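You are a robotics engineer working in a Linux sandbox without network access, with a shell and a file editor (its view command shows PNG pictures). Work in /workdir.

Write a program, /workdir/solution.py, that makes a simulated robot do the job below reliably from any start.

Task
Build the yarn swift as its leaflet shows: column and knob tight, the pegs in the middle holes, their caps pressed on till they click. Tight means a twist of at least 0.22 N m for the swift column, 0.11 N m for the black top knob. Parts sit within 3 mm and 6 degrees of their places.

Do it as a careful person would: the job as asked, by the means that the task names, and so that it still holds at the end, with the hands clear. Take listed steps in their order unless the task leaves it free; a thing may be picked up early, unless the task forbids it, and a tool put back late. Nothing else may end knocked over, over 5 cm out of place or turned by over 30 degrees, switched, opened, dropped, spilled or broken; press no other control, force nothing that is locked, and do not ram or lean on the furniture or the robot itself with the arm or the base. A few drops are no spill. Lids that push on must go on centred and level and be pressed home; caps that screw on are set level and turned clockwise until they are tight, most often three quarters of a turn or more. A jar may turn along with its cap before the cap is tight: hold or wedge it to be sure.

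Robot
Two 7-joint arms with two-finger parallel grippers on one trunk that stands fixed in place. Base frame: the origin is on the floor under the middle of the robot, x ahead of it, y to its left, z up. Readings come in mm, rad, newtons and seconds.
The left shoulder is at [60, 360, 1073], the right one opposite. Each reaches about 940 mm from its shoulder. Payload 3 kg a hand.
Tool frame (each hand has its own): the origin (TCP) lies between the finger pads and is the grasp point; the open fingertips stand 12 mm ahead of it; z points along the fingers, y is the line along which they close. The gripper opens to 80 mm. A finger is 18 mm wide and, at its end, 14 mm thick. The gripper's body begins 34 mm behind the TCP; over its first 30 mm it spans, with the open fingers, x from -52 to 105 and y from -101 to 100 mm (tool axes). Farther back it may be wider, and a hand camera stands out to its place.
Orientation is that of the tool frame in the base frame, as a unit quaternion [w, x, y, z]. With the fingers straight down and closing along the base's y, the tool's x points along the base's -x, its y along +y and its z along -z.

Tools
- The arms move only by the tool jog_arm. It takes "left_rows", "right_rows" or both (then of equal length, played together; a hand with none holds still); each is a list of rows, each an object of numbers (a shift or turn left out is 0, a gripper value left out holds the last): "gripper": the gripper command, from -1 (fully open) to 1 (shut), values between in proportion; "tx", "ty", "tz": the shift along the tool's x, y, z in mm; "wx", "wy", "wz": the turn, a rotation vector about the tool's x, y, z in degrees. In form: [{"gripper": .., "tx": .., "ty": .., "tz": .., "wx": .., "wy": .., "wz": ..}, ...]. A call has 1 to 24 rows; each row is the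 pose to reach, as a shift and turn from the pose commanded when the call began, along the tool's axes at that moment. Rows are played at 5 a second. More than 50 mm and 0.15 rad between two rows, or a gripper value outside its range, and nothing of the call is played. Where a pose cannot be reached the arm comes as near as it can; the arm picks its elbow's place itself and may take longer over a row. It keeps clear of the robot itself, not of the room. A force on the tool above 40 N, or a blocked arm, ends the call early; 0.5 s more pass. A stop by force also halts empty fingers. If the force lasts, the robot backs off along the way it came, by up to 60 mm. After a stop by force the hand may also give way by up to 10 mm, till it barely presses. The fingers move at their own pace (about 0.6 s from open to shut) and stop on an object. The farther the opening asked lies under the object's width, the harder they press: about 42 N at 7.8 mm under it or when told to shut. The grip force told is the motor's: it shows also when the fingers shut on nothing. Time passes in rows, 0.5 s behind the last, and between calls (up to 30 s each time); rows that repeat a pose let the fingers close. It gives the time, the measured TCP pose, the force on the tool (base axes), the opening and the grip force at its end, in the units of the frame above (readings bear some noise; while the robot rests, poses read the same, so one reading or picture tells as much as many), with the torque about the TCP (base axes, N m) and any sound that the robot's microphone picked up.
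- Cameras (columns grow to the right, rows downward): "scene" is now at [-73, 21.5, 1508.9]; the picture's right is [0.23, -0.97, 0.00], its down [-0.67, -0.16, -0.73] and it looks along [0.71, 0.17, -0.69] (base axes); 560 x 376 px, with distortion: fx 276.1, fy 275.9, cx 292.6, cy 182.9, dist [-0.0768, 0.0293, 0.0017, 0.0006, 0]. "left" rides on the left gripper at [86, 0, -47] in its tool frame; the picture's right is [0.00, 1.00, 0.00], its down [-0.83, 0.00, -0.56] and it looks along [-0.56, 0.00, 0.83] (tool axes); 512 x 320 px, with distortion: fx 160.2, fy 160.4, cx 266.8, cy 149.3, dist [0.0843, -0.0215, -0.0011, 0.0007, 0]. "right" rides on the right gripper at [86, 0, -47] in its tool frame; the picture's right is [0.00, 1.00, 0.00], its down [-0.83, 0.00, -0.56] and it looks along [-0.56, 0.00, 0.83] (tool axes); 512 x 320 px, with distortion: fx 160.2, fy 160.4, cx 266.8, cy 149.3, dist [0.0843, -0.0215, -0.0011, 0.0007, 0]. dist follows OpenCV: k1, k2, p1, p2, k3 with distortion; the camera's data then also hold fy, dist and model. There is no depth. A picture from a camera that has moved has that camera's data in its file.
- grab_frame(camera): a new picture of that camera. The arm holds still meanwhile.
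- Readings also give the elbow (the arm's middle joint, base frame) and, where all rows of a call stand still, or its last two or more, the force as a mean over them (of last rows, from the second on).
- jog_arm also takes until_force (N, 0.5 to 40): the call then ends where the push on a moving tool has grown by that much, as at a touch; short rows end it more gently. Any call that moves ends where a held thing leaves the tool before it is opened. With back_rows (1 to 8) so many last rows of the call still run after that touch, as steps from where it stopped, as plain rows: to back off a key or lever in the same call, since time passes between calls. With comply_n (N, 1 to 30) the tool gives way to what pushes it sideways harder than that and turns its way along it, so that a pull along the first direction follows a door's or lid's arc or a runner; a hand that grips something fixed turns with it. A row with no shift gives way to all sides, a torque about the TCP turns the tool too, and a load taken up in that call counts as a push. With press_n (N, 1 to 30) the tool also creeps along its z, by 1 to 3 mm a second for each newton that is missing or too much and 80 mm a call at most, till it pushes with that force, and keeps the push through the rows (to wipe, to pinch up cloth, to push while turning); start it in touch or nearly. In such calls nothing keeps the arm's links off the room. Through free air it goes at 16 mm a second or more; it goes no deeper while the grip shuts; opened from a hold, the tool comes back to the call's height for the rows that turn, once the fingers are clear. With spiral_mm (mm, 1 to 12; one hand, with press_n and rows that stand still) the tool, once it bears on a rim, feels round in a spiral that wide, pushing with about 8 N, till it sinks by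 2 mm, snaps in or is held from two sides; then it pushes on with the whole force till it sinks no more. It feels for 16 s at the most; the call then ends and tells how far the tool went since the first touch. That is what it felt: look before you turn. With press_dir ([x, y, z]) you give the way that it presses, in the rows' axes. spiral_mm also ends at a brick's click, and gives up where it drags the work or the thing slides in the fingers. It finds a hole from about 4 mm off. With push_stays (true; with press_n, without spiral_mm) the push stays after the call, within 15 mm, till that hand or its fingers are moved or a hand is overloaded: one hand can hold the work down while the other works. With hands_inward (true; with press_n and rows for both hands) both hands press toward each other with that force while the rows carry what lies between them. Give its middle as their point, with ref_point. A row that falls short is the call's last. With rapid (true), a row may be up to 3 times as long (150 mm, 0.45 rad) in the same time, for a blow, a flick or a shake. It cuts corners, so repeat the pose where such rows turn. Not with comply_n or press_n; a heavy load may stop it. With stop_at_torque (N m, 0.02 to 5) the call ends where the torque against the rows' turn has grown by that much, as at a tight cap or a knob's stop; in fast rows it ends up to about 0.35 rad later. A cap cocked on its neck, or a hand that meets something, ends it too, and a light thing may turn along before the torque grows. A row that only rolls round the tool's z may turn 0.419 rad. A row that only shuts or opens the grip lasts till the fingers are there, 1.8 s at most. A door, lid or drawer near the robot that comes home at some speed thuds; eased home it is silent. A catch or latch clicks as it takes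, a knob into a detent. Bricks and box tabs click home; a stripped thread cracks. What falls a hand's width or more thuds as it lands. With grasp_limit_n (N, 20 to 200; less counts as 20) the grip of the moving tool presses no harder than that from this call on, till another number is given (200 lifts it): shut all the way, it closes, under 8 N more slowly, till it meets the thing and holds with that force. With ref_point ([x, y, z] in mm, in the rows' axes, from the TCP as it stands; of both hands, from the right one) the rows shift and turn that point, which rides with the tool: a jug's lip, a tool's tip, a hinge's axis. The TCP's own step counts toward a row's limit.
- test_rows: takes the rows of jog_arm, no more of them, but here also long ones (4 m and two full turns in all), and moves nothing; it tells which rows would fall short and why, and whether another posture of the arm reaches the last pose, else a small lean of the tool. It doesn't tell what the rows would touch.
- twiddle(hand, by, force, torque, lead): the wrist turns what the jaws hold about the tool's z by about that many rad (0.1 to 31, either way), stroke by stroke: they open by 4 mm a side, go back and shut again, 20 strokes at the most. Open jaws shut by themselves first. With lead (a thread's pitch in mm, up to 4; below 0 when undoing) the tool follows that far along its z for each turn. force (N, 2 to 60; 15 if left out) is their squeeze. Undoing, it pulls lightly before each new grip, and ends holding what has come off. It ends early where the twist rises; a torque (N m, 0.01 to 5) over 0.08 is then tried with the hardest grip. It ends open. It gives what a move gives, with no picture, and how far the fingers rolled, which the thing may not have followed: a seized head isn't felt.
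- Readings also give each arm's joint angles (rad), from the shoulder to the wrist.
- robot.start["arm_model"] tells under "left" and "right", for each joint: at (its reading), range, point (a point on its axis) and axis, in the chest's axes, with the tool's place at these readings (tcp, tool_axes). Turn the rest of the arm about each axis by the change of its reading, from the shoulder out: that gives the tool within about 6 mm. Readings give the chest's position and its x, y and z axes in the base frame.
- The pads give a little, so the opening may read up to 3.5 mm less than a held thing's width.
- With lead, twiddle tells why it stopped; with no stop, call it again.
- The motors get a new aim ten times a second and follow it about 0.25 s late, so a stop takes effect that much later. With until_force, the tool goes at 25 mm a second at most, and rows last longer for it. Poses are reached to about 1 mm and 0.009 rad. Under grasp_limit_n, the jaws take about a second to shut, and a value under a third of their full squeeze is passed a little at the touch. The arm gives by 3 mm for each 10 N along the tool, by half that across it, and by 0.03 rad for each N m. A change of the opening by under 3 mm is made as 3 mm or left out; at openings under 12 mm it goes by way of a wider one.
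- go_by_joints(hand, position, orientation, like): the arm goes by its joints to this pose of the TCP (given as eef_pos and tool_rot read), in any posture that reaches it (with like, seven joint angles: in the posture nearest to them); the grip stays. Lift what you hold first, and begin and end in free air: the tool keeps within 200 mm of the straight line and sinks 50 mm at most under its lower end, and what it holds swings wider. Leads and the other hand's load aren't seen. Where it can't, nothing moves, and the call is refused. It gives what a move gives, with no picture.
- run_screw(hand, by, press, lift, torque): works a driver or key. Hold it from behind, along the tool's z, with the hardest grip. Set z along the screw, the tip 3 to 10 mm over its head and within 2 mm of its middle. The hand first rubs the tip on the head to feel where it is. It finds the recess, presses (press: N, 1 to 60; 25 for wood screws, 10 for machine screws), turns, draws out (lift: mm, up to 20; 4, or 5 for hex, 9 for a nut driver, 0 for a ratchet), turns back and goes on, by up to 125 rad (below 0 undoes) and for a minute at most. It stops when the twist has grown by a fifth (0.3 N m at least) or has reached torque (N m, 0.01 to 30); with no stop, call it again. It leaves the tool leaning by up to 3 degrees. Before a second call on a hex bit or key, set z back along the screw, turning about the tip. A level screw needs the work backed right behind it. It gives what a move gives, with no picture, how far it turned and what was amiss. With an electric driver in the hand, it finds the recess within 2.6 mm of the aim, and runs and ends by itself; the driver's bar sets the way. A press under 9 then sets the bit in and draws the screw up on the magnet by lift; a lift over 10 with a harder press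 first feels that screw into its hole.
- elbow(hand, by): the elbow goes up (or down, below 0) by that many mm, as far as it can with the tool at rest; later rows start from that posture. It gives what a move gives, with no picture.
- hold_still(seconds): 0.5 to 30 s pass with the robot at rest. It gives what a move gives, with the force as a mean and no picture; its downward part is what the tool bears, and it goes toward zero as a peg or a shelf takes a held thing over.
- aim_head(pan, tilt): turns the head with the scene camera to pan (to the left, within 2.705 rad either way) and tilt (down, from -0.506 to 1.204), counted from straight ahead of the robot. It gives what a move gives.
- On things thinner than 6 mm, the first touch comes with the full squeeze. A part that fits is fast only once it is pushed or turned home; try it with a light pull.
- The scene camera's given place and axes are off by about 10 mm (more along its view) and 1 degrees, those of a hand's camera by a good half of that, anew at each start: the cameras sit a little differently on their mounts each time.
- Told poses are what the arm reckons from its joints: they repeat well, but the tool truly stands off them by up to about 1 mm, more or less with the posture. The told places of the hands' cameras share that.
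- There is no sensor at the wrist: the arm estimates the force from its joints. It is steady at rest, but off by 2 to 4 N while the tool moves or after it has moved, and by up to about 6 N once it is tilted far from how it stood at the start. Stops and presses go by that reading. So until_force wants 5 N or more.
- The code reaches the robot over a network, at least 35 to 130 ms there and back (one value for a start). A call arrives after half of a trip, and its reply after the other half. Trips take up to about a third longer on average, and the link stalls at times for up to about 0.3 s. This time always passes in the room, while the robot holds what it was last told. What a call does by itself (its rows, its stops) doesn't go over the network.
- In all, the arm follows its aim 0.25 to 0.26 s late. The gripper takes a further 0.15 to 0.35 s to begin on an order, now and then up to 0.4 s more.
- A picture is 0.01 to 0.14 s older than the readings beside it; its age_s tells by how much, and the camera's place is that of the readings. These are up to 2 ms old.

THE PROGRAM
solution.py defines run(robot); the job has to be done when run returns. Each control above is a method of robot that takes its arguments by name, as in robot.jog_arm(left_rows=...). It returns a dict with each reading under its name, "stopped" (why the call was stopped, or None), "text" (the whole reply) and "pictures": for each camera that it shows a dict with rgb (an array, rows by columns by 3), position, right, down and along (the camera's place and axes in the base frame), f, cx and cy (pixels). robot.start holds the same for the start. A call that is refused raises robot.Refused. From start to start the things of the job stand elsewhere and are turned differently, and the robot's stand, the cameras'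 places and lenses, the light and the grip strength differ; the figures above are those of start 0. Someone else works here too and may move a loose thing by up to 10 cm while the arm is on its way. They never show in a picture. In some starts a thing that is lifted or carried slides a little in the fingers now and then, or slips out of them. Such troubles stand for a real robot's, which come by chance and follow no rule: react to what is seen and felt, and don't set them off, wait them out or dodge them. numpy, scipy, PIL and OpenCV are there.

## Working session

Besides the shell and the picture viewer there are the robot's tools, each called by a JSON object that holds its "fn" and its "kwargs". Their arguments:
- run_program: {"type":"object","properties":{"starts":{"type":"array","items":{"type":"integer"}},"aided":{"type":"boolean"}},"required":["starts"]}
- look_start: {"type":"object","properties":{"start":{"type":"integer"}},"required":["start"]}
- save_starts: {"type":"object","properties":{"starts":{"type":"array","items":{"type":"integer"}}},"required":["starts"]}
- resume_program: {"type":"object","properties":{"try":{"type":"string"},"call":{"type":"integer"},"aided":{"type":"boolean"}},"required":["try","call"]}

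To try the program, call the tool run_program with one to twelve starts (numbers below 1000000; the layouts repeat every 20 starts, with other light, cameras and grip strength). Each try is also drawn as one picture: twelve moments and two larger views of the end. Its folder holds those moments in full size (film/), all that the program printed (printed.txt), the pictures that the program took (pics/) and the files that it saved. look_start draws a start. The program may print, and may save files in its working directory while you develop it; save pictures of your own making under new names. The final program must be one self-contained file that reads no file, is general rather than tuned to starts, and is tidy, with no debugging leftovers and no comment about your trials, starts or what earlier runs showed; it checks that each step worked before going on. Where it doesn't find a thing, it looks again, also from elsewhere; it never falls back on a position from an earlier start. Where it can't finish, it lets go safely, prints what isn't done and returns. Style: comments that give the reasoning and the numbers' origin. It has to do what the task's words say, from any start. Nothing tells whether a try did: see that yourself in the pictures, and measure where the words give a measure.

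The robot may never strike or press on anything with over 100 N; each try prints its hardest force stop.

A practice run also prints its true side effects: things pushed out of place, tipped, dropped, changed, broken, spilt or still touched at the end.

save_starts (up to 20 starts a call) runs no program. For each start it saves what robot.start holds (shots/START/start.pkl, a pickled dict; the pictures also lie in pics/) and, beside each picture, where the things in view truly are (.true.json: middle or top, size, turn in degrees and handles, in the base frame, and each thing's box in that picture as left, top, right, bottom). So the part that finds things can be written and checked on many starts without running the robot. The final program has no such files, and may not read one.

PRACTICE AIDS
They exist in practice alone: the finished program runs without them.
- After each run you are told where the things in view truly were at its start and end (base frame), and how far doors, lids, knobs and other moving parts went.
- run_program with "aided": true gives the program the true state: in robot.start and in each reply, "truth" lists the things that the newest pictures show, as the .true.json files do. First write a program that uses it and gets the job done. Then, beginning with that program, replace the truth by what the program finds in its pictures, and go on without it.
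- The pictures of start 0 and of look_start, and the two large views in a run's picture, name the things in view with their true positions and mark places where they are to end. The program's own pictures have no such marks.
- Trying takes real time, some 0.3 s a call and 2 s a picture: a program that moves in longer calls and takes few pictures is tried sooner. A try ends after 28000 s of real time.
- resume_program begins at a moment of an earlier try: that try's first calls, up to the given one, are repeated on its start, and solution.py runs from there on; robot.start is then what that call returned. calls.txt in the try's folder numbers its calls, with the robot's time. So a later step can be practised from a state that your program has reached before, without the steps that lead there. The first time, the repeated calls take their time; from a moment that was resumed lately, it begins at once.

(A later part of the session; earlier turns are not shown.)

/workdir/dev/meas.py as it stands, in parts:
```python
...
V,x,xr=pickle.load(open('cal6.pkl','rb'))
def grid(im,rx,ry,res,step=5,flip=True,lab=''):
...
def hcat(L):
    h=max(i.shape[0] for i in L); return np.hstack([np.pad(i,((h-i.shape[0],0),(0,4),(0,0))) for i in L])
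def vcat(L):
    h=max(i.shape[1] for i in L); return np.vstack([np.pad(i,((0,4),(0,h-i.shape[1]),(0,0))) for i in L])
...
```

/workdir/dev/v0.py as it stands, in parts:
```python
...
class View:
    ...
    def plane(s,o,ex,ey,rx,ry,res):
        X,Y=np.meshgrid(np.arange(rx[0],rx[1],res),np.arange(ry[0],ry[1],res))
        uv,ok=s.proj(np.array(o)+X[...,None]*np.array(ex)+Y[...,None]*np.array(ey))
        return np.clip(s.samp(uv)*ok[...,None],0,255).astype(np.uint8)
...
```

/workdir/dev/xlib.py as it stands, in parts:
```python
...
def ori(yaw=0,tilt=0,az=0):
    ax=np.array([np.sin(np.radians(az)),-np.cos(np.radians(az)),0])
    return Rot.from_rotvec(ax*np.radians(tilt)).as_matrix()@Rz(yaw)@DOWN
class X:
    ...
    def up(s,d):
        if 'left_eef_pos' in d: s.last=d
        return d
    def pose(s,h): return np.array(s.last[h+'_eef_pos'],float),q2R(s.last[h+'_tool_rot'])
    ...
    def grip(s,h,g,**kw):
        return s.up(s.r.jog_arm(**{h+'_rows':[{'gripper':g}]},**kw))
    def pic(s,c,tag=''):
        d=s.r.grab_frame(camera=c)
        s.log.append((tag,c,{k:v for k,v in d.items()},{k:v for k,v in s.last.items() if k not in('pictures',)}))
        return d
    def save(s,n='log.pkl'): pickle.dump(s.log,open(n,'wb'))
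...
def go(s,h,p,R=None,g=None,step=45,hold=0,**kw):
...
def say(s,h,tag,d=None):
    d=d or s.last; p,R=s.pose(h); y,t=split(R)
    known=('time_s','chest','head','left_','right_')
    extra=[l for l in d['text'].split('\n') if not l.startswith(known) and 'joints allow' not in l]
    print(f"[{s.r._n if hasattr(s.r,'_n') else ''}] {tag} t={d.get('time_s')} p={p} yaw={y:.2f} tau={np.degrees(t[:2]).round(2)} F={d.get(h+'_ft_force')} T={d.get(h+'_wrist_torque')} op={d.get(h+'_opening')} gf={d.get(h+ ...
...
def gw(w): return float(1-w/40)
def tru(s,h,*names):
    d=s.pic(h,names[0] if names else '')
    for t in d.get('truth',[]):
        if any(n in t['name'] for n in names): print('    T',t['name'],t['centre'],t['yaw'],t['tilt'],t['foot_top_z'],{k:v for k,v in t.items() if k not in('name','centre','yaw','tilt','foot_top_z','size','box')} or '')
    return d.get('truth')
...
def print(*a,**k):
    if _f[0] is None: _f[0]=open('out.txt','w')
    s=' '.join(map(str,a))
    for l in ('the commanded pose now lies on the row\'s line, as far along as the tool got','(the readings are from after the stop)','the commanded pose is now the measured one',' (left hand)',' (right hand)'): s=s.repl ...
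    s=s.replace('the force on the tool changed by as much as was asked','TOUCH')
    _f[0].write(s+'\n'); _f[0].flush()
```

View /workdir/view/a.png

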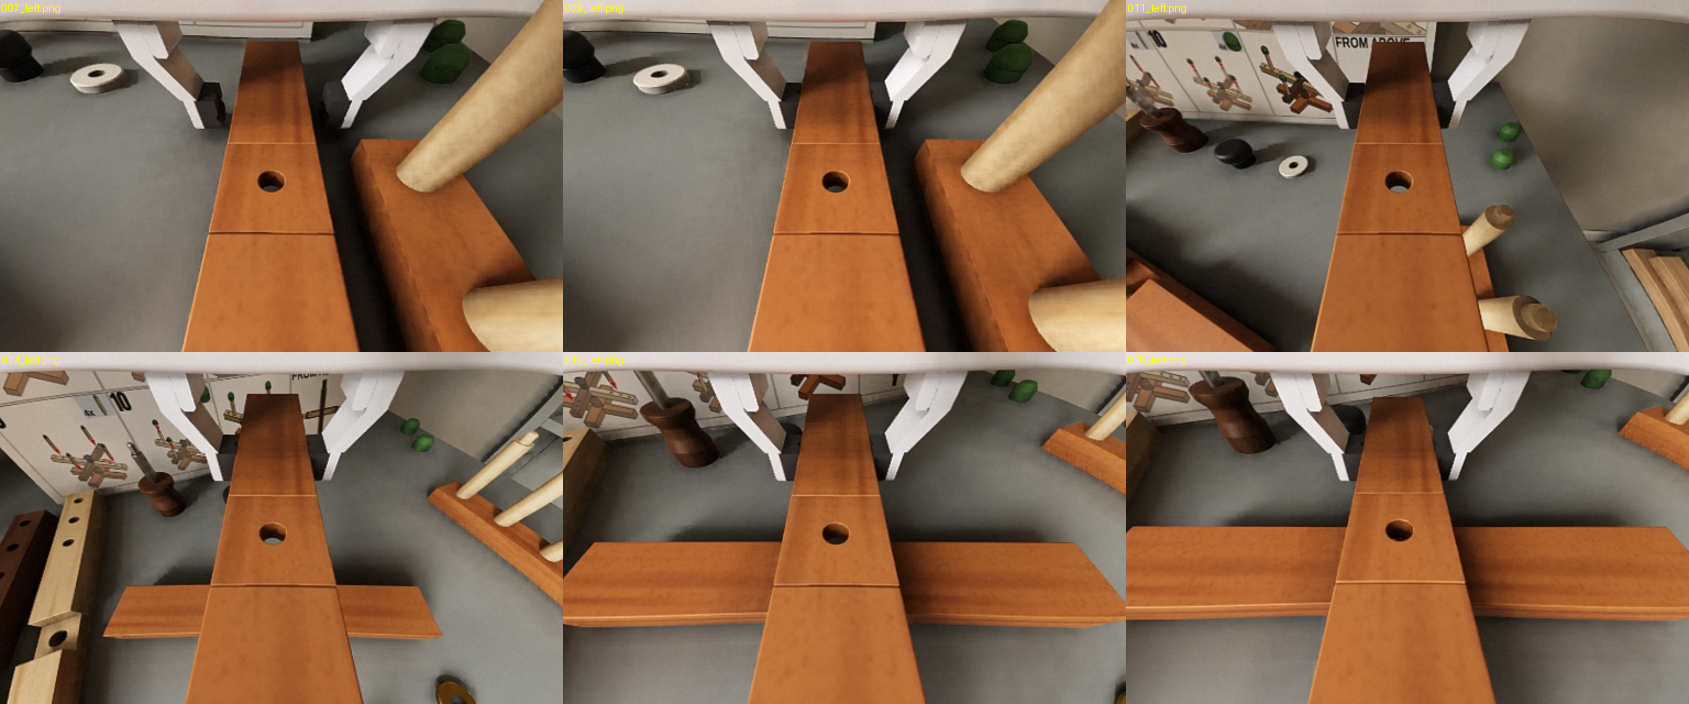

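```bash
cd /workdir
cat > solution.py <<'E'
import sys,os,time
sys.path.insert(0,'/workdir/dev')
from xlib import *
from xlib import print
def u(a): return np.array([np.cos(np.radians(a)),np.sin(np.radians(a)),0])
def run(robot):
    x=X(robot); h='left'
    x.go('right',[450,-360,1000],ori(0))
    C=np.array([651,46.5,0]); S=np.array([620.9,244.55,0]); Z=np.array([0,0,1.])
    off=55
    x.go(h,C+off*u(2)+900*Z,ori(2),g=gw(56)); x.go(h,C+off*u(2)+800*Z,ori(2),hold=1)
    x.go(h,C+off*u(2)+762*Z,ori(2)); x.grip(h,1); p0=x.pose(h)[0]; off=(p0-C)@u(2)
    x.go(h,C+off*u(2)+770*Z); C=C+60*u(2)+[0,15,0]; x.go(h,C+off*u(2)+770*Z);x.go(h,C+off*u(2)+762*Z); x.say(h,'put'); C=x.pose(h)[0]*[1,1,0]-off*u(2); x.grip(h,gw(56))
    x.go(h,C+off*u(2)+800*Z); x.go(h,C+800*Z); x.pic(h,'cross'); x.go(h,C+768*Z); x.grip(h,1); x.say(h,'grip')
    p0=x.pose(h)[0]; off=(p0-C)@u(2); dz=p0[2]-745
    x.go(h,C+off*u(2)+860*Z); x.say(h,'lift'); x.tru(h,'cross')
    a=-21.64
    x.go(h,S+off*u(a)+860*Z,ori(a)); x.pic(h,'held')
    for e in ((0,0),(1.5,0),(0,1.5),(-1.5,0),(0,-1.5),(2.5,1),(-1,-3)):
        T=S+(off+e[0])*u(a)+e[1]*u(a+90)
        x.go(h,T+(745+dz+26)*Z,ori(a),hold=1); x.pic(h,'hover'); 
        d=x.up(robot.jog_arm(left_rows=[{}]*3,press_n=8,spiral_mm=4)); x.say(h,f'ins {e} err {(x.pose(h)[0]-S-off*u(a)-(745+dz)*Z).round(1)}'); x.tru(h,'foot')
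        p=x.pose(h)[0]; x.go(h,[p[0],p[1],745+dz+30])
    x.save()
E
cat > dev/o.sh <<'E'
d=$(ls -d /workdir/runs/*/ | tail -1); echo $d; cut -c1-${1:-400} $d/out.txt; cat $d/printed.txt | tail -8
E
```

```text
(no output)
```

{"fn": "run_program", "kwargs": {"starts": [6], "aided": true}}

```text
start 6: the program ran to its end; ended at 112 s after 53 calls; force stops 1, the hardest at 40 N; side effects: ys foot is still touched; picture: runs/007_start6/film.png
truly, at the start (base frame, mm): studded swift foot middle [621.0, 244.0, 762.0], turned -112.0 degrees; cross foot middle [651.0, 46.0, 756.0], turned 2.0 degrees; white bearing ring middle [751.0, 173.0, 748.0], turned 9.0 degrees; brass washer middle [523.0, 150.0, 747.0], turned -179.0 degrees; pale swift arm middle [665.0, 400.0, 755.0], turned 0.0 degrees; dark swift arm middle [648.0, 452.0, 755.0], turned -4.0 degrees; skein peg middle [532.0, -7.0, 791.0], turned -90.0 degrees; skein peg middle [574.0, -7.0, 791.0], turned -90.0 degrees; skein peg middle [616.0, -7.0, 791.0], turned -90.0 degrees; skein peg middle [658.0, -7.0, 791.0], turned -90.0 degrees; swift column middle [786.0, 314.0, 785.0], turned -133.0 degrees; black top knob middle [758.0, 235.0, 757.0], turned -28.0 degrees; green peg cap middle [517.0, 228.0, 754.0], turned -42.0 degrees; green peg cap middle [516.0, -65.0, 754.0], turned -82.0 degrees; green peg cap middle [769.0, -74.0, 754.0], turned 59.0 degrees; green peg cap middle [818.0, -96.0, 754.0], turned -134.0 degrees
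truly, at the end (base frame, mm): studded swift foot middle [619.0, 242.0, 762.0], turned -112.0 degrees; cross foot middle [618.0, 242.0, 786.0], turned -22.0 degrees; white bearing ring middle [751.0, 173.0, 748.0], turned 9.0 degrees; brass washer middle [523.0, 150.0, 747.0], turned -179.0 degrees; pale swift arm middle [665.0, 400.0, 755.0], turned 0.0 degrees; dark swift arm middle [648.0, 452.0, 755.0], turned -4.0 degrees; skein peg middle [532.0, -7.0, 791.0], turned -90.0 degrees; skein peg middle [574.0, -7.0, 791.0], turned -90.0 degrees; skein peg middle [616.0, -7.0, 791.0], turned -90.0 degrees; skein peg middle [658.0, -7.0, 791.0], turned -90.0 degrees; swift column middle [786.0, 314.0, 785.0], turned -133.0 degrees; black top knob middle [758.0, 235.0, 757.0], turned -28.0 degrees; green peg cap middle [517.0, 228.0, 754.0], turned -42.0 degrees; green peg cap middle [516.0, -65.0, 754.0], turned -82.0 degrees; green peg cap middle [769.0, -74.0, 754.0], turned 59.0 degrees; green peg cap middle [818.0, -96.0, 754.0], turned -134.0 degrees
```

```bash
sh /workdir/dev/o.sh
```

```text
/workdir/runs/007_start6/
[9] put t=11.0 p=[765.6  66.4 762.7] yaw=1.83 tau=[-0.11 -0.  ] F=[-0.1, 0.9, -0.5] T=[-0.16, -0.16, 0.09] op=35.7 gf=24.1
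[15] grip t=16.9 p=[710.9  64.2 767.7] yaw=1.83 tau=[-0.    0.11] F=[-0.6, 0.1, 1.7] T=[-0.04, 0.09, -0.06] op=36.0 gf=24.2
[16] lift t=18.1 p=[710.6  65.1 859.3] yaw=1.83 tau=[-0.    0.23] F=[0.2, 0.2, -1.9] T=[0.02, 0.04, -0.03] op=36.0 gf=23.7
    T cross foot [711.0, 64.0, 848.0] 2.0 0 [837.0, 859.0] 
[22] ins (0, 0) err [ 3.2  5.2 11.7] t=27.6 p=[624.3 249.7 779.4] yaw=-21.56 tau=[ 0.07 -0.25] F=[1.4, -0.9, -0.7] T=[-0.15, -0.03, -0.03] op=36.0 gf=24.1 the left tool went since the first touch: [2.7, 5.1, 0.0] stops so far: 1, the hardest at 40 N stopped in row 3: the force on the tool passed its limit at 40 N ; 
    T studded swift foot [625.0, 249.0, 762.0] -112.0 0 [745.0, 779.0] 
    T cross foot [624.0, 249.0, 768.0] -22.0 0 [756.0, 779.0] 
[27] ins (1.5, 0) err [ 5.6  2.4 22.4] t=47.0 p=[626.7 246.9 790.1] yaw=-21.56 tau=[-0.11  0.02] F=[-1.8, 4.1, 8.0] T=[-0.32, 0.05, -0.05] op=36.0 gf=24.1 the left tool went since the first touch: [3.6, 3.3, 0.7] stops so far: 1, the hardest at 40 N
    T studded swift foot [627.0, 240.0, 763.0] -112.0 6 [744.0, 781.0] 
    T cross foot [627.0, 247.0, 779.0] -22.0 0 [767.0, 790.0] 
[32] ins (0, 1.5) err [ 1.1 -2.6 11.7] t=55.7 p=[622.2 241.9 779.4] yaw=-21.79 tau=[-0.2  -0.43] F=[0.1, -0.3, 2.4] T=[-0.15, -0.11, 0.06] op=36.0 gf=24.1 the left tool went since the first touch: [-0.2, -3.9, -10.0] stops so far: 1, the hardest at 40 N stopped in row 3: it sank and bears again, or is held from two sides; 
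    T studded swift foot [623.0, 241.0, 762.0] -113.0 1 [745.0, 779.0] 
    T cross foot [622.0, 242.0, 768.0] -22.0 1 [755.0, 780.0] 
[37] ins (-1.5, 0) err [ 0.1 -3.7 11.3] t=66.7 p=[621.2 240.8 779. ] yaw=-21.56 tau=[-0.02 -0.11] F=[1.1, 0.5, 2.6] T=[-0.08, -0.03, 0.03] op=36.0 gf=23.9 the left tool went since the first touch: [0.1, -4.3, -10.1] stops so far: 1, the hardest at 40 N stopped in row 3: it sank and bears again, or is held from two sides; 
    T studded swift foot [622.0, 240.0, 762.0] -113.0 0 [745.0, 779.0] 
    T cross foot [621.0, 241.0, 768.0] -22.0 0 [756.0, 779.0] 
[42] ins (0, -1.5) err [ 0.5 -3.3 11.3] t=73.9 p=[621.6 241.2 779. ] yaw=-21.45 tau=[0.02 0.11] F=[-1.1, 1.6, 1.6] T=[-0.15, -0.22, 0.02] op=36.0 gf=23.9 the left tool went since the first touch: [0.2, -1.7, -10.0] stops so far: 1, the hardest at 40 N stopped in row 3: it sank and bears again, or is held from two sides; 
    T studded swift foot [621.0, 240.0, 762.0] -113.0 0 [745.0, 779.0] 
    T cross foot [622.0, 241.0, 768.0] -22.0 0 [757.0, 779.0] 
[47] ins (2.5, 1) err [ 6.7 -0.7 21.5] t=93.3 p=[627.8 243.8 789.2] yaw=-21.56 tau=[ 0.11 -0.02] F=[1.3, 4.8, 8.6] T=[-0.08, 0.23, 0.0] op=36.0 gf=23.3 the left tool went since the first touch: [2.9, -1.0, -0.2] stops so far: 1, the hardest at 40 N
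    T studded swift foot [622.0, 246.0, 762.0] -112.0 0 [745.0, 779.0] 
    T cross foot [628.0, 243.0, 778.0] -22.0 0 [767.0, 789.0] 
[52] ins (-1, -3) err [-3.4 -1.9 11.5] t=111.2 p=[617.7 242.6 779.2] yaw=-22.01 tau=[-0.18 -0.32] F=[-0.7, 1.5, 2.1] T=[-0.33, -0.11, 0.08] op=36.0 gf=24.2 the left tool went since the first touch: [-2.2, 0.9, -10.0] stops so far: 1, the hardest at 40 N stopped in row 3: it sank and bears again, or is held from two sides; 
    T studded swift foot [619.0, 242.0, 762.0] -112.0 0 [745.0, 779.0] 
    T cross foot [618.0, 242.0, 768.0] -22.0 0 [756.0, 780.0] 
```

```bash
cd /workdir; ls . dev runs
cat runs/007_start6/calls.txt | sed -n '17,24p'
```

```text
.:
dev
pics
runs
shots
solution.py
src
start0
view

dev:
__pycache__
cal0.py
cal6.pkl
lay.py
logv.py
meas.py
mont.py
o.sh
reach.py
truth.py
v0.py
xlib.py

runs:
002_start1
003_start0
004_start6
005_start6
006_start6
007_start6
17 19.8 s jog_arm
18 19.9 s grab_frame
19 21.1 s jog_arm
20 21.2 s grab_frame
21 27.6 s jog_arm
22 27.6 s grab_frame
23 28.4 s jog_arm
24 29.4 s jog_arm
```

```bash
cd /workdir; cat > solution.py <<'E'
import sys,os,time
sys.path.insert(0,'/workdir/dev')
from xlib import *
from xlib import print
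def u(a): return np.array([np.cos(np.radians(a)),np.sin(np.radians(a)),0])
Z=np.array([0,0,1.])
def run(robot):
    x=X(robot); h='left'
    x.grip(h,gw(50)); x.say(h,'open'); x.tru(h,'foot')
    S=x.pose(h)[0]*[1,1,0]
    x.go(h,S+860*Z); x.tru(h,'foot')
    x.go(h,S+860*Z+86*u(0),ori(0)); x.pic(h,'base')
    C=np.array([786,314.7,0])
    x.go(h,C+880*Z,ori(0),g=gw(54)); x.pic(h,'col'); x.go(h,C+835*Z,ori(0),hold=1); x.pic(h,'col')
    x.go(h,C+785*Z,ori(0),step=4,until_force=6); x.say(h,'palm'); x.tru(h,'column')
    x.go(h,C+803*Z,ori(0)); x.grip(h,1); x.say(h,'grip'); x.pic(h,'col')
    dz=x.pose(h)[0][2]-745
    x.go(h,C+870*Z); x.tru(h,'column'); x.go(h,S+870*Z); x.pic(h,'held')
    x.go(h,S+(745+34+4+dz)*Z,hold=1); x.tru(h,'foot','column'); x.say(h,'hover')
    x.go(h,S+(745+20+dz)*Z,step=3,until_force=5); x.say(h,f'touch {x.pose(h)[0][2]-745-dz:.1f}'); x.tru(h,'foot','column')
    x.save()
E
```

```text
(no output)
```

{"fn": "resume_program", "kwargs": {"try": "007_start6", "call": 31, "aided": true}}

```text
start 6: the program ran to its end; ended at 75 s after 23 calls; force stops 1, the hardest at 40 N; side effects: ys column is still touched; picture: runs/008_start6/film.png
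truly, at the start (base frame, mm): studded swift foot middle [621.0, 244.0, 762.0], turned -112.0 degrees; cross foot middle [651.0, 46.0, 756.0], turned 2.0 degrees; white bearing ring middle [751.0, 173.0, 748.0], turned 9.0 degrees; brass washer middle [523.0, 150.0, 747.0], turned -179.0 degrees; pale swift arm middle [665.0, 400.0, 755.0], turned 0.0 degrees; dark swift arm middle [648.0, 452.0, 755.0], turned -4.0 degrees; skein peg middle [532.0, -7.0, 791.0], turned -90.0 degrees; skein peg middle [574.0, -7.0, 791.0], turned -90.0 degrees; skein peg middle [616.0, -7.0, 791.0], turned -90.0 degrees; skein peg middle [658.0, -7.0, 791.0], turned -90.0 degrees; swift column middle [786.0, 314.0, 785.0], turned -133.0 degrees; black top knob middle [758.0, 235.0, 757.0], turned -28.0 degrees; green peg cap middle [517.0, 228.0, 754.0], turned -42.0 degrees; green peg cap middle [516.0, -65.0, 754.0], turned -82.0 degrees; green peg cap middle [769.0, -74.0, 754.0], turned 59.0 degrees; green peg cap middle [818.0, -96.0, 754.0], turned -134.0 degrees
truly, at the end (base frame, mm): studded swift foot middle [623.0, 241.0, 762.0], turned -113.0 degrees; cross foot middle [623.0, 241.0, 756.0], turned -22.0 degrees; white bearing ring middle [751.0, 173.0, 748.0], turned 9.0 degrees; brass washer middle [523.0, 150.0, 747.0], turned -179.0 degrees; pale swift arm middle [665.0, 400.0, 755.0], turned 0.0 degrees; dark swift arm middle [648.0, 452.0, 755.0], turned -4.0 degrees; skein peg middle [532.0, -7.0, 791.0], turned -90.0 degrees; skein peg middle [574.0, -7.0, 791.0], turned -90.0 degrees; skein peg middle [616.0, -7.0, 791.0], turned -90.0 degrees; skein peg middle [658.0, -7.0, 791.0], turned -90.0 degrees; swift column middle [622.0, 242.0, 819.0], turned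 -133.0 degrees; black top knob middle [758.0, 235.0, 757.0], turned -28.0 degrees; green peg cap middle [517.0, 228.0, 754.0], turned -42.0 degrees; green peg cap middle [516.0, -65.0, 754.0], turned -82.0 degrees; green peg cap middle [769.0, -74.0, 754.0], turned 59.0 degrees; green peg cap middle [818.0, -96.0, 754.0], turned -134.0 degrees
```

```bash
sh /workdir/dev/o.sh; tail -2 $(ls -d /workdir/runs/*/ | tail -1)/calls.txt
```

```text
/workdir/runs/008_start6/
[2] open t=56.9 p=[621.9 242.1 779.2] yaw=-21.68 tau=[-0.2  -0.43] F=[-0.8, 0.3, 1.4] T=[-0.16, -0.04, 0.11] op=49.9 gf=0.1 stops so far: 1, the hardest at 40 N
    T studded swift foot [623.0, 241.0, 762.0] -113.0 0 [745.0, 779.0] 
    T cross foot [623.0, 241.0, 756.0] -22.0 0 [745.0, 767.0] 
    T studded swift foot [623.0, 241.0, 762.0] -113.0 0 [745.0, 779.0] 
    T cross foot [623.0, 241.0, 756.0] -22.0 0 [745.0, 767.0] 
[12] palm t=65.5 p=[786.5 314.7 790.8] yaw=0.11 tau=[-0.11 -0.  ] F=[1.4, 1.0, 1.2] T=[-0.14, 0.0, 0.0] op=53.9 gf=0.1 stops so far: 1, the hardest at 40 N stopped in row 13: TOUCH; 
    T swift column [786.0, 314.0, 785.0] -133.0 0 [745.0, 825.0] 
[15] grip t=68.1 p=[785.6 314.3 802.8] yaw=-0.23 tau=[-0.11  0.  ] F=[0.8, 0.7, -0.3] T=[-0.18, 0.03, 0.0] op=9.3 gf=24.3 stops so far: 1, the hardest at 40 N
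    T swift column [786.0, 314.0, 852.0] -133.0 0 [812.0, 892.0] 
    T studded swift foot [623.0, 241.0, 762.0] -113.0 0 [745.0, 779.0] 
    T cross foot [623.0, 241.0, 756.0] -22.0 0 [745.0, 767.0] 
    T swift column [623.0, 241.0, 823.0] -133.0 0 [783.0, 863.0] 
[22] hover t=73.3 p=[622.2 241.8 840.6] yaw=-0.23 tau=[-0.11  0.  ] F=[0.4, 0.8, -0.4] T=[-0.11, -0.09, 0.03] op=9.3 gf=24.0 stops so far: 1, the hardest at 40 N
[23] touch 33.9 t=74.7 p=[621.6 242.4 836.7] yaw=-0.23 tau=[-0.23  0.  ] F=[0.5, -0.3, 0.6] T=[-0.08, 0.02, 0.03] op=9.3 gf=24.3 stops so far: 1, the hardest at 40 N stopped in row 3: TOUCH; 
    T studded swift foot [623.0, 241.0, 762.0] -113.0 0 [745.0, 779.0] 
    T cross foot [623.0, 241.0, 756.0] -22.0 0 [745.0, 767.0] 
    T swift column [622.0, 242.0, 819.0] -133.0 0 [779.0, 859.0] 
53 74.7 s jog_arm
54 74.9 s grab_frame
```

```bash
cd /workdir; cat > solution.py <<'E'
import sys,os,time
sys.path.insert(0,'/workdir/dev')
from xlib import *
from xlib import print
def u(a): return np.array([np.cos(np.radians(a)),np.sin(np.radians(a)),0])
Z=np.array([0,0,1.])
def run(robot):
    x=X(robot); h='left'; x.up(robot.hold_still(seconds=.5))
    dz=57.8
    p=x.pose(h)[0]; S=np.array([622.7,241.2,0])
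    x.go(h,S+(p[2]+4)*Z,hold=1); x.say(h,'up'); x.pic(h,'hover')
    x.go(h,S+(745+20+dz)*Z,step=3,until_force=5); x.say(h,f'touch {x.pose(h)[0][2]-745-dz:.1f}'); x.tru(h,'stud','column')
    if x.pose(h)[0][2]-745-dz>32.5:
        x.up(robot.jog_arm(left_rows=[{}]*3,press_n=8,spiral_mm=3)); x.say(h,f'spiral {x.pose(h)[0][2]-745-dz:.1f}'); x.tru(h,'stud','column')
    for k in range(4):
        x.up(robot.twiddle(hand=h,by=6.28,force=20,lead=1.25)); x.say(h,f'tw {x.pose(h)[0][2]-745-dz:.1f}'); x.tru(h,'stud','column')
    x.save()
E
```

```text
(no output)
```

{"fn": "resume_program", "kwargs": {"try": "008_start6", "call": 54, "aided": true}}

```text
start 6: the program ran to its end; ended at 180 s after 13 calls; force stops 0; side effects: none; picture: runs/009_start6/film.png
truly, at the start (base frame, mm): studded swift foot middle [621.0, 244.0, 762.0], turned -112.0 degrees; cross foot middle [651.0, 46.0, 756.0], turned 2.0 degrees; white bearing ring middle [751.0, 173.0, 748.0], turned 9.0 degrees; brass washer middle [523.0, 150.0, 747.0], turned -179.0 degrees; pale swift arm middle [665.0, 400.0, 755.0], turned 0.0 degrees; dark swift arm middle [648.0, 452.0, 755.0], turned -4.0 degrees; skein peg middle [532.0, -7.0, 791.0], turned -90.0 degrees; skein peg middle [574.0, -7.0, 791.0], turned -90.0 degrees; skein peg middle [616.0, -7.0, 791.0], turned -90.0 degrees; skein peg middle [658.0, -7.0, 791.0], turned -90.0 degrees; swift column middle [786.0, 314.0, 785.0], turned -133.0 degrees; black top knob middle [758.0, 235.0, 757.0], turned -28.0 degrees; green peg cap middle [517.0, 228.0, 754.0], turned -42.0 degrees; green peg cap middle [516.0, -65.0, 754.0], turned -82.0 degrees; green peg cap middle [769.0, -74.0, 754.0], turned 59.0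 degrees; green peg cap middle [818.0, -96.0, 754.0], turned -134.0 degrees
truly, at the end (base frame, mm): studded swift foot middle [621.0, 242.0, 762.0], turned -127.0 degrees; cross foot middle [621.0, 242.0, 756.0], turned -36.0 degrees; white bearing ring middle [751.0, 173.0, 748.0], turned 9.0 degrees; brass washer middle [523.0, 150.0, 747.0], turned -179.0 degrees; pale swift arm middle [665.0, 400.0, 755.0], turned 0.0 degrees; dark swift arm middle [648.0, 452.0, 755.0], turned -4.0 degrees; skein peg middle [532.0, -7.0, 791.0], turned -90.0 degrees; skein peg middle [574.0, -7.0, 791.0], turned -90.0 degrees; skein peg middle [616.0, -7.0, 791.0], turned -90.0 degrees; skein peg middle [658.0, -7.0, 791.0], turned -90.0 degrees; swift column middle [621.0, 242.0, 807.0], turned -132.0 degrees; black top knob middle [758.0, 235.0, 757.0], turned -28.0 degrees; green peg cap middle [517.0, 228.0, 754.0], turned -42.0 degrees; green peg cap middle [516.0, -65.0, 754.0], turned -82.0 degrees; green peg cap middle [769.0, -74.0, 754.0], turned 59.0 degrees; green peg cap middle [818.0, -96.0, 754.0], turned -134.0 degrees
```

```bash
sh /workdir/dev/o.sh 600; tail -14 $(ls -d /workdir/runs/*/ | tail -1)/calls.txt
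```

```text
/workdir/runs/009_start6/
[3] up t=77.0 p=[622.9 240.9 840.4] yaw=-0.23 tau=[-0.11  0.  ] F=[0.0, 0.9, -0.9] T=[-0.21, -0.02, -0.04] op=9.3 gf=23.3 stops so far: 1, the hardest at 40 N
[5] touch 26.9 t=78.8 p=[622.8 241.1 829.7] yaw=-0.23 tau=[-0.11 -0.11] F=[1.3, 1.1, 1.4] T=[-0.05, 0.13, 0.07] op=9.3 gf=23.8 stops so far: 1, the hardest at 40 N stopped in row 6: TOUCH; 
    T studded swift foot [623.0, 241.0, 762.0] -112.0 0 [745.0, 779.0] 
    T swift column [623.0, 240.0, 812.0] -133.0 0 [772.0, 852.0] 
[7] tw 25.7 t=97.6 p=[622.6 241.4 828.5] yaw=179.89 tau=[0.23 0.11] F=[0.8, 0.2, 0.6] T=[-0.07, 0.16, -0.06] op=16.2 gf=0.1 stops so far: 1, the hardest at 40 N fingers rolled: 6.283 strokes: 3
    T studded swift foot [623.0, 241.0, 762.0] -115.0 0 [745.0, 779.0] 
    T swift column [623.0, 241.0, 811.0] -133.0 0 [771.0, 851.0] 
[9] tw 24.4 t=125.0 p=[621.8 241.6 827.2] yaw=180.00 tau=[ 0.34 -0.11] F=[1.0, -0.3, -0.1] T=[0.06, 0.0, -0.01] op=16.2 gf=0.0 stops so far: 1, the hardest at 40 N fingers rolled: 6.283 strokes: 3
    T studded swift foot [622.0, 242.0, 762.0] -117.0 0 [745.0, 779.0] 
    T swift column [622.0, 242.0, 809.0] -133.0 0 [769.0, 849.0] 
[11] tw 23.1 t=152.1 p=[620.1 241.9 825.9] yaw=-179.77 tau=[ 0.34 -0.11] F=[0.3, 0.5, 0.7] T=[-0.2, -0.07, 0.0] op=16.2 gf=0.1 stops so far: 1, the hardest at 40 N fingers rolled: 6.283 strokes: 3
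    T studded swift foot [621.0, 242.0, 762.0] -122.0 0 [745.0, 779.0] 
    T swift column [621.0, 242.0, 808.0] -133.0 0 [768.0, 848.0] 
[13] tw 22.1 t=179.5 p=[619.4 242.  824.9] yaw=-179.54 tau=[ 0.   -0.46] F=[1.3, 0.1, 0.0] T=[-0.08, 0.04, 0.01] op=16.2 gf=0.1 stops so far: 1, the hardest at 40 N fingers rolled: 6.283 strokes: 3
    T studded swift foot [621.0, 242.0, 762.0] -127.0 0 [745.0, 779.0] 
    T swift column [621.0, 242.0, 807.0] -132.0 0 [767.0, 847.0] 
54 74.9 s grab_frame
55 76.0 s hold_still
56 77.0 s jog_arm
57 77.1 s grab_frame
58 78.8 s jog_arm
59 78.9 s grab_frame
60 97.6 s twiddle
61 97.7 s grab_frame
62 125.0 s twiddle
63 125.1 s grab_frame
64 152.1 s twiddle
65 152.2 s grab_frame
66 179.5 s twiddle
67 179.6 s grab_frame
```

```bash
cd /workdir
cat > solution.py <<'E'
import sys,os,time
sys.path.insert(0,'/workdir/dev')
from xlib import *
from xlib import print
def u(a): return np.array([np.cos(np.radians(a)),np.sin(np.radians(a)),0])
Z=np.array([0,0,1.])
def run(robot):
    x=X(robot); h='left'; x.up(robot.hold_still(seconds=.5))
    S=np.array([621,242,0])
    x.grip(h,gw(50)); x.go(h,S+830*Z); x.go(h,S+830*Z,ori(90)); x.go(h,S+816*Z,hold=1); x.say(h,'over'); 
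    for k in range(3):
        x.up(robot.jog_arm(left_rows=[{'wz':4}])); x.say(h,'free')
    x.up(robot.jog_arm(left_rows=[{}]*6,press_n=15)); x.say(h,'press')
    x.grip(h,1); x.say(h,'grip'); x.tru(h,'stud','column')
    for k in range(12):
        x.up(robot.jog_arm(left_rows=[{'wz':5},{'wz':10},{'wz':10},{'wz':10}],press_n=15)); x.say(h,'turn'); x.tru(h,'stud','column')
        if abs(x.last['left_wrist_torque'][2])>.5: break
    x.save()
E
```

```text
(no output)
```

{"fn": "resume_program", "kwargs": {"try": "009_start6", "call": 67, "aided": true}}

```text
start 6: the program ran to its end; ended at 216 s after 36 calls; force stops 0; side effects: ys column is still touched; picture: runs/010_start6/film.png
truly, at the start (base frame, mm): studded swift foot middle [621.0, 244.0, 762.0], turned -112.0 degrees; cross foot middle [651.0, 46.0, 756.0], turned 2.0 degrees; white bearing ring middle [751.0, 173.0, 748.0], turned 9.0 degrees; brass washer middle [523.0, 150.0, 747.0], turned -179.0 degrees; pale swift arm middle [665.0, 400.0, 755.0], turned 0.0 degrees; dark swift arm middle [648.0, 452.0, 755.0], turned -4.0 degrees; skein peg middle [532.0, -7.0, 791.0], turned -90.0 degrees; skein peg middle [574.0, -7.0, 791.0], turned -90.0 degrees; skein peg middle [616.0, -7.0, 791.0], turned -90.0 degrees; skein peg middle [658.0, -7.0, 791.0], turned -90.0 degrees; swift column middle [786.0, 314.0, 785.0], turned -133.0 degrees; black top knob middle [758.0, 235.0, 757.0], turned -28.0 degrees; green peg cap middle [517.0, 228.0, 754.0], turned -42.0 degrees; green peg cap middle [516.0, -65.0, 754.0], turned -82.0 degrees; green peg cap middle [769.0, -74.0, 754.0], turned 59.0 degrees; green peg cap middle [818.0, -96.0, 754.0], turned -134.0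 degrees
truly, at the end (base frame, mm): studded swift foot middle [622.0, 241.0, 762.0], turned -126.0 degrees; cross foot middle [622.0, 242.0, 756.0], turned -36.0 degrees; white bearing ring middle [751.0, 173.0, 748.0], turned 9.0 degrees; brass washer middle [523.0, 150.0, 747.0], turned -179.0 degrees; pale swift arm middle [665.0, 400.0, 755.0], turned 0.0 degrees; dark swift arm middle [648.0, 452.0, 755.0], turned -4.0 degrees; skein peg middle [532.0, -7.0, 791.0], turned -90.0 degrees; skein peg middle [574.0, -7.0, 791.0], turned -90.0 degrees; skein peg middle [616.0, -7.0, 791.0], turned -90.0 degrees; skein peg middle [658.0, -7.0, 791.0], turned -90.0 degrees; swift column middle [622.0, 241.0, 807.0], turned -164.0 degrees; black top knob middle [758.0, 235.0, 757.0], turned -28.0 degrees; green peg cap middle [517.0, 228.0, 754.0], turned -42.0 degrees; green peg cap middle [516.0, -65.0, 754.0], turned -82.0 degrees; green peg cap middle [769.0, -74.0, 754.0], turned 59.0 degrees; green peg cap middle [818.0, -96.0, 754.0], turned -134.0 degrees
```

```bash
sh /workdir/dev/o.sh 600 | sed 's/stops so far: 1, the hardest at 40 N//' | tr -d '\n' | sed 's/\[\([0-9]*\)\] /\n[\1] /g; s/    T studded swift foot/ SF/g; s/    T swift column/ COL/g'
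```

```text
/workdir/runs/010_start6/
[7] over t=191.8 p=[621.  243.  815.8] yaw=89.68 tau=[0.08 0.24] F=[0.8, 0.3, 1.9] T=[0.05, 0.07, 0.24] op=50.2 gf=0.2 
[8] free t=192.5 p=[621.  242.5 816.3] yaw=85.79 tau=[0.08 0.08] F=[0.4, 0.7, 0.5] T=[-0.07, 0.08, 0.12] op=50.2 gf=0.1 
[9] free t=193.3 p=[620.9 242.3 816.2] yaw=81.89 tau=[0.09 0.08] F=[-0.4, 0.7, -0.2] T=[-0.07, 0.02, 0.02] op=50.2 gf=0.2 
[10] free t=194.1 p=[621.  242.8 816.3] yaw=77.82 tau=[0.09 0.07] F=[0.8, 0.9, -0.4] T=[-0.14, 0.15, -0.06] op=50.2 gf=0.0 
[11] press t=195.9 p=[621.8 242.4 812.6] yaw=77.91 tau=[-0.12 -0.39] F=[-3.1, 2.8, 15.3] T=[-0.2, 0.01, 0.0] op=50.2 gf=0.0 
[12] grip t=197.7 p=[621.5 242.4 812.6] yaw=78.07 tau=[ 0.07 -0.09] F=[-2.3, 2.3, 13.8] T=[-0.2, 0.2, 0.02] op=31.9 gf=24.1  SF [622.0, 242.0, 762.0] -126.0 0 [745.0, 779.0]  COL [622.0, 242.0, 807.0] -132.0 0 [767.0, 847.0] 
[14] turn t=199.1 p=[621.7 242.2 812.6] yaw=68.08 tau=[ 0.06 -0.09] F=[-2.4, 2.4, 15.1] T=[-0.08, 0.26, -0.01] op=31.9 gf=23.6  SF [622.0, 241.0, 762.0] -126.0 0 [745.0, 779.0]  COL [622.0, 241.0, 807.0] -142.0 0 [767.0, 847.0] 
[16] turn t=200.6 p=[621.8 242.2 812.6] yaw=58.15 tau=[ 0.06 -0.1 ] F=[-0.7, 2.4, 13.1] T=[-0.13, 0.38, 0.15] op=31.9 gf=23.7  SF [622.0, 241.0, 762.0] -126.0 0 [745.0, 779.0]  COL [622.0, 241.0, 807.0] -152.0 0 [767.0, 847.0] 
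[18] turn t=202.1 p=[621.9 242.1 812.6] yaw=48.41 tau=[-0.01 -0.26] F=[-2.4, 2.7, 15.3] T=[-0.12, 0.16, 0.23] op=31.9 gf=23.1  SF [622.0, 241.0, 762.0] -126.0 0 [745.0, 779.0]  COL [622.0, 241.0, 807.0] -159.0 0 [767.0, 847.0] 
[20] turn t=203.6 p=[622.3 242.2 812.6] yaw=38.54 tau=[ 0.04 -0.11] F=[-2.4, 2.5, 15.2] T=[-0.35, -0.1, 0.34] op=31.9 gf=24.1  SF [622.0, 241.0, 762.0] -126.0 0 [745.0, 779.0]  COL [622.0, 241.0, 807.0] -162.0 0 [767.0, 847.0] 
[22] turn t=205.1 p=[622.5 242.1 812.6] yaw=28.38 tau=[-0.08 -0.14] F=[-2.2, 0.8, 15.6] T=[-0.05, -0.09, 0.13] op=31.9 gf=23.6  SF [622.0, 241.0, 762.0] -126.0 0 [745.0, 779.0]  COL [622.0, 241.0, 807.0] -162.0 0 [767.0, 847.0] 
[24] turn t=206.6 p=[622.5 242.  812.6] yaw=18.30 tau=[-0.11 -0.02] F=[0.3, 0.5, 13.7] T=[-0.17, 0.18, 0.29] op=31.9 gf=24.2  SF [622.0, 241.0, 762.0] -126.0 0 [745.0, 779.0]  COL [622.0, 241.0, 807.0] -162.0 0 [767.0, 847.0] 
[26] turn t=208.1 p=[623.  242.  812.6] yaw=8.15 tau=[-0.1  -0.24] F=[-1.0, 0.4, 15.5] T=[-0.07, -0.06, 0.29] op=31.9 gf=24.3  SF [622.0, 241.0, 762.0] -126.0 0 [745.0, 779.0]  COL [622.0, 241.0, 807.0] -163.0 0 [767.0, 847.0] 
[28] turn t=209.5 p=[623.2 241.8 812.8] yaw=-1.95 tau=[-0.   -0.23] F=[1.5, 1.3, 13.0] T=[-0.07, 0.16, 0.38] op=31.9 gf=23.5  SF [622.0, 241.0, 762.0] -126.0 0 [745.0, 779.0]  COL [622.0, 241.0, 807.0] -163.0 0 [767.0, 847.0] 
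[30] turn t=211.0 p=[623.6 241.5 812.8] yaw=-11.71 tau=[-0.05 -0.46] F=[0.4, 3.0, 15.2] T=[-0.33, 0.27, 0.17] op=31.9 gf=23.9  SF [622.0, 241.0, 762.0] -126.0 0 [745.0, 779.0]  COL [622.0, 241.0, 807.0] -163.0 0 [767.0, 847.0] 
[32] turn t=212.5 p=[624.2 240.7 812.5] yaw=-21.68 tau=[ 0.   -0.58] F=[2.2, -1.1, 15.6] T=[0.0, 0.16, 0.35] op=31.9 gf=23.7  SF [622.0, 241.0, 762.0] -126.0 0 [745.0, 779.0]  COL [622.0, 241.0, 807.0] -163.0 0 [767.0, 847.0] 
[34] turn t=214.0 p=[623.5 240.8 812.8] yaw=-31.69 tau=[ 0.08 -0.14] F=[-0.4, 0.3, 15.9] T=[-0.3, 0.27, 0.21] op=31.9 gf=24.1  SF [622.0, 241.0, 762.0] -126.0 0 [745.0, 779.0]  COL [622.0, 241.0, 807.0] -163.0 0 [767.0, 847.0] 
[36] turn t=215.5 p=[623.3 240.5 812.8] yaw=-41.84 tau=[-0.06 -0.47] F=[1.6, -1.7, 15.4] T=[-0.09, 0.21, 0.18] op=31.9 gf=24.3  SF [622.0, 241.0, 762.0] -126.0 0 [745.0, 779.0]  COL [622.0, 241.0, 807.0] -164.0 0 [767.0, 847.0] 
```

```bash
cd /workdir
cat > solution.py <<'E'
import sys,os,time
sys.path.insert(0,'/workdir/dev')
from xlib import *
from xlib import print
Z=np.array([0,0,1.])
def run(robot):
    x=X(robot); h='left'; x.up(robot.hold_still(seconds=.5))
    S=np.array([622,241.5,0])
    def sweep(tag,press):
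        T=[];F=[]
        for k in range(16):
            x.up(robot.jog_arm(left_rows=[{'wz':2.5},{'wz':5}],**({'press_n':press} if press else {}))); T.append(x.last['left_wrist_torque'][2]); F.append(x.last['left_ft_force'][2])
        print(tag,np.round(T,2).tolist(),'mean %.3f'%np.mean(T[4:]),'F %.1f'%np.mean(F)); x.say(h,tag); x.tru(h,'stud','column')
    def reset(w,z):
        x.grip(h,gw(w)); x.go(h,x.pose(h)[0]*[1,1,0]+832*Z); x.go(h,S+832*Z,ori(40)); x.go(h,S+z*Z,hold=1)
    reset(50,820); sweep('free',0)
    reset(50,816); x.up(robot.jog_arm(left_rows=[{}]*6,press_n=5)); x.grip(h,1); sweep('rim5',5)
    reset(50,816); x.up(robot.jog_arm(left_rows=[{}]*6,press_n=30)); x.grip(h,1); sweep('rim30',30)
    x.grip(h,gw(50)); reset(50,826); x.grip(h,gw(16)); x.go(h,S+821*Z); x.up(robot.jog_arm(left_rows=[{}]*6,press_n=30)); x.grip(h,1); sweep('spindle+top',30)
    reset(24,821); x.up(robot.jog_arm(left_rows=[{}]*6,press_n=30)); sweep('top24',30)
    reset(50,820); sweep('free',0)
    x.save()
E
cat > dev/o.sh <<'E'
d=$(ls -d /workdir/runs/*/ | tail -1); echo $d; cut -c1-${1:-500} $d/out.txt | sed 's/stops so far: [0-9]*, the hardest at [0-9]* N//' | tr '\n' '~' | sed 's/~    T / | /g; s/studded swift foot/SF/g; s/swift column/COL/g; s/\.0\([], ]\)/\1/g' | tr '~' '\n'; cat $d/printed.txt | tail -8; tail -1 $d/calls.txt
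E
```

```text
(no output)
```

{"fn": "resume_program", "kwargs": {"try": "010_start6", "call": 103, "aided": true}}

```text
start 6: the program ran to its end; ended at 366 s after 137 calls; force stops 1, the hardest at 40 N; side effects: none; picture: runs/011_start6/film.png
truly, at the start (base frame, mm): studded swift foot middle [621.0, 244.0, 762.0], turned -112.0 degrees; cross foot middle [651.0, 46.0, 756.0], turned 2.0 degrees; white bearing ring middle [751.0, 173.0, 748.0], turned 9.0 degrees; brass washer middle [523.0, 150.0, 747.0], turned -179.0 degrees; pale swift arm middle [665.0, 400.0, 755.0], turned 0.0 degrees; dark swift arm middle [648.0, 452.0, 755.0], turned -4.0 degrees; skein peg middle [532.0, -7.0, 791.0], turned -90.0 degrees; skein peg middle [574.0, -7.0, 791.0], turned -90.0 degrees; skein peg middle [616.0, -7.0, 791.0], turned -90.0 degrees; skein peg middle [658.0, -7.0, 791.0], turned -90.0 degrees; swift column middle [786.0, 314.0, 785.0], turned -133.0 degrees; black top knob middle [758.0, 235.0, 757.0], turned -28.0 degrees; green peg cap middle [517.0, 228.0, 754.0], turned -42.0 degrees; green peg cap middle [516.0, -65.0, 754.0], turned -82.0 degrees; green peg cap middle [769.0, -74.0, 754.0], turned 59.0 degrees; green peg cap middle [818.0, -96.0, 754.0], turned -134.0 degrees
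truly, at the end (base frame, mm): studded swift foot middle [628.0, 242.0, 762.0], turned -130.0 degrees; cross foot middle [628.0, 242.0, 756.0], turned -40.0 degrees; white bearing ring middle [751.0, 173.0, 748.0], turned 9.0 degrees; brass washer middle [523.0, 150.0, 747.0], turned -179.0 degrees; pale swift arm middle [665.0, 400.0, 755.0], turned 0.0 degrees; dark swift arm middle [648.0, 452.0, 755.0], turned -4.0 degrees; skein peg middle [532.0, -7.0, 791.0], turned -90.0 degrees; skein peg middle [574.0, -7.0, 791.0], turned -90.0 degrees; skein peg middle [616.0, -7.0, 791.0], turned -90.0 degrees; skein peg middle [658.0, -7.0, 791.0], turned -90.0 degrees; swift column middle [628.0, 242.0, 807.0], turned -171.0 degrees; black top knob middle [758.0, 235.0, 757.0], turned -28.0 degrees; green peg cap middle [517.0, 228.0, 754.0], turned -42.0 degrees; green peg cap middle [516.0, -65.0, 754.0], turned -82.0 degrees; green peg cap middle [769.0, -74.0, 754.0], turned 59.0 degrees; green peg cap middle [818.0, -96.0, 754.0], turned -134.0 degrees
```

```bash
sh /workdir/dev/o.sh
```

```text
/workdir/runs/011_start6/
free [0.15, -0.03, 0.07, 0.02, -0.06, -0.05, 0, 0.06, -0.01, -0.02, 0.01, 0.04, 0, 0.04, -0.03, 0] mean -0.002 F 0.1
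[22] free t=238.9 p=[622.  241.2 819.8] yaw=-40.13 tau=[-0.07  0.15] F=[1.3, 0.9, -0.4] T=[-0.15, 0.16, 0] op=49.9 gf=0  | SF [622, 241, 762] -126 0 [745, 779]  | COL [622, 241, 807] -164 0 [767, 847] 
rim5 [0.2, 0.24, 0.26, 0.28, 0.31, 0.27, 0.24, 0.32, 0.34, 0.17, 0.19, 0.26, 0.3, 0.26, 0.43, 0.21] mean 0.275 F 5.1
[45] rim5 t=263.9 p=[622.3 241.7 812.8] yaw=-39.62 tau=[-0.26 -0.39] F=[1.5, 0.8, 5.4] T=[-0.17, 0.1, 0.21] op=31.9 gf=23.6  | SF [622, 241, 762] -129 0 [745, 779]  | COL [622, 241, 807] -168 0 [767, 847] 
rim30 [0.26, 0.44, 0.33, 0.3, 0.51, 0.4, 0.35, 0.45, 0.32, 0.41, 0.48, 0.44, 0.31, 0.35, 0.47, 0.36] mean 0.404 F 29.9
[68] rim30 t=290.1 p=[625.7 239.4 812.3] yaw=-39.15 tau=[-0.12 -0.69] F=[-0.3, -1.5, 29.8] T=[-0.18, 0.3, 0.36] op=31.9 gf=23.8  | SF [623, 241, 762] -130 0 [745, 779]  | COL [623, 241, 807] -170 0 [767, 847] 
spindle+top [0.19, 0.27, 0.25, 0.33, 0.46, 0.32, 0.33, 0.27, 0.22, 0.33, 0.26, 0.33, 0.23, 0.33, 0.25, 0.43] mean 0.313 F 29.8
[94] spindle+top t=318.6 p=[626.2 239.  819.3] yaw=-39.73 tau=[-0.19 -0.18] F=[-3.2, -2.1, 28.1] T=[-0.21, 0.24, 0.43] op=14.2 gf=1.9  | SF [626, 242, 762] -130 0 [745, 779]  | COL [626, 242, 807] -171 0 [767, 847] 
top24 [0.03, 0.09, 0.24, 0.24, 0.29, 0.22, 0.34, 0.34, 0.29, 0.32, 0.26, 0.4, 0.26, 0.23, 0.24, 0.32] mean 0.292 F 30.3
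[116] top24 t=343.3 p=[624.6 240.5 819. ] yaw=-39.15 tau=[ 0.35 -0.73] F=[-6.3, -0.7, 29.5] T=[-0.09, 0.01, 0.32] op=23.8 gf=0  | SF [628, 242, 762] -130 0 [745, 779]  | COL [628, 242, 807] -171 0 [767, 847] 
free [-0.05, -0.02, 0.07, 0.09, -0.01, 0.06, -0.03, -0.13, 0.06, -0.06, 0, 0.02, -0.01, 0, 0.11, -0.02] mean -0.001 F -0.2
[137] free t=365.9 p=[621.5 241.2 819.9] yaw=-40.24 tau=[-0.07  0.15] F=[0.9, 0.9, -0.7] T=[-0.17, 0.07, -0.02] op=50.5 gf=0.1  | SF [628, 242, 762] -130 0 [745, 779]  | COL [628, 242, 807] -171 0 [767, 847] 
240 366.0 s grab_frame
```

```bash
cd /workdir
cd dev; cat > m2.py <<'E'
from meas import *
ims=[]
for j in (11,10,27):
    v=V[j]; rx=(-200,620); ry=(400,1050)
    im=v.plane([0,0,745.4],[0,-1,0],[1,0,0],(-620,200),ry,1.); ims.append(grid(im,(-620,200),ry,1.,step=25))
save('a',vcat([hcat(ims[:2]),hcat([ims[2],cv2.resize(V[0+9].pic['rgb'],None,fx=1.6,fy=1.6)])]))
E
python3 m2.py
```

```text
(no output)
```

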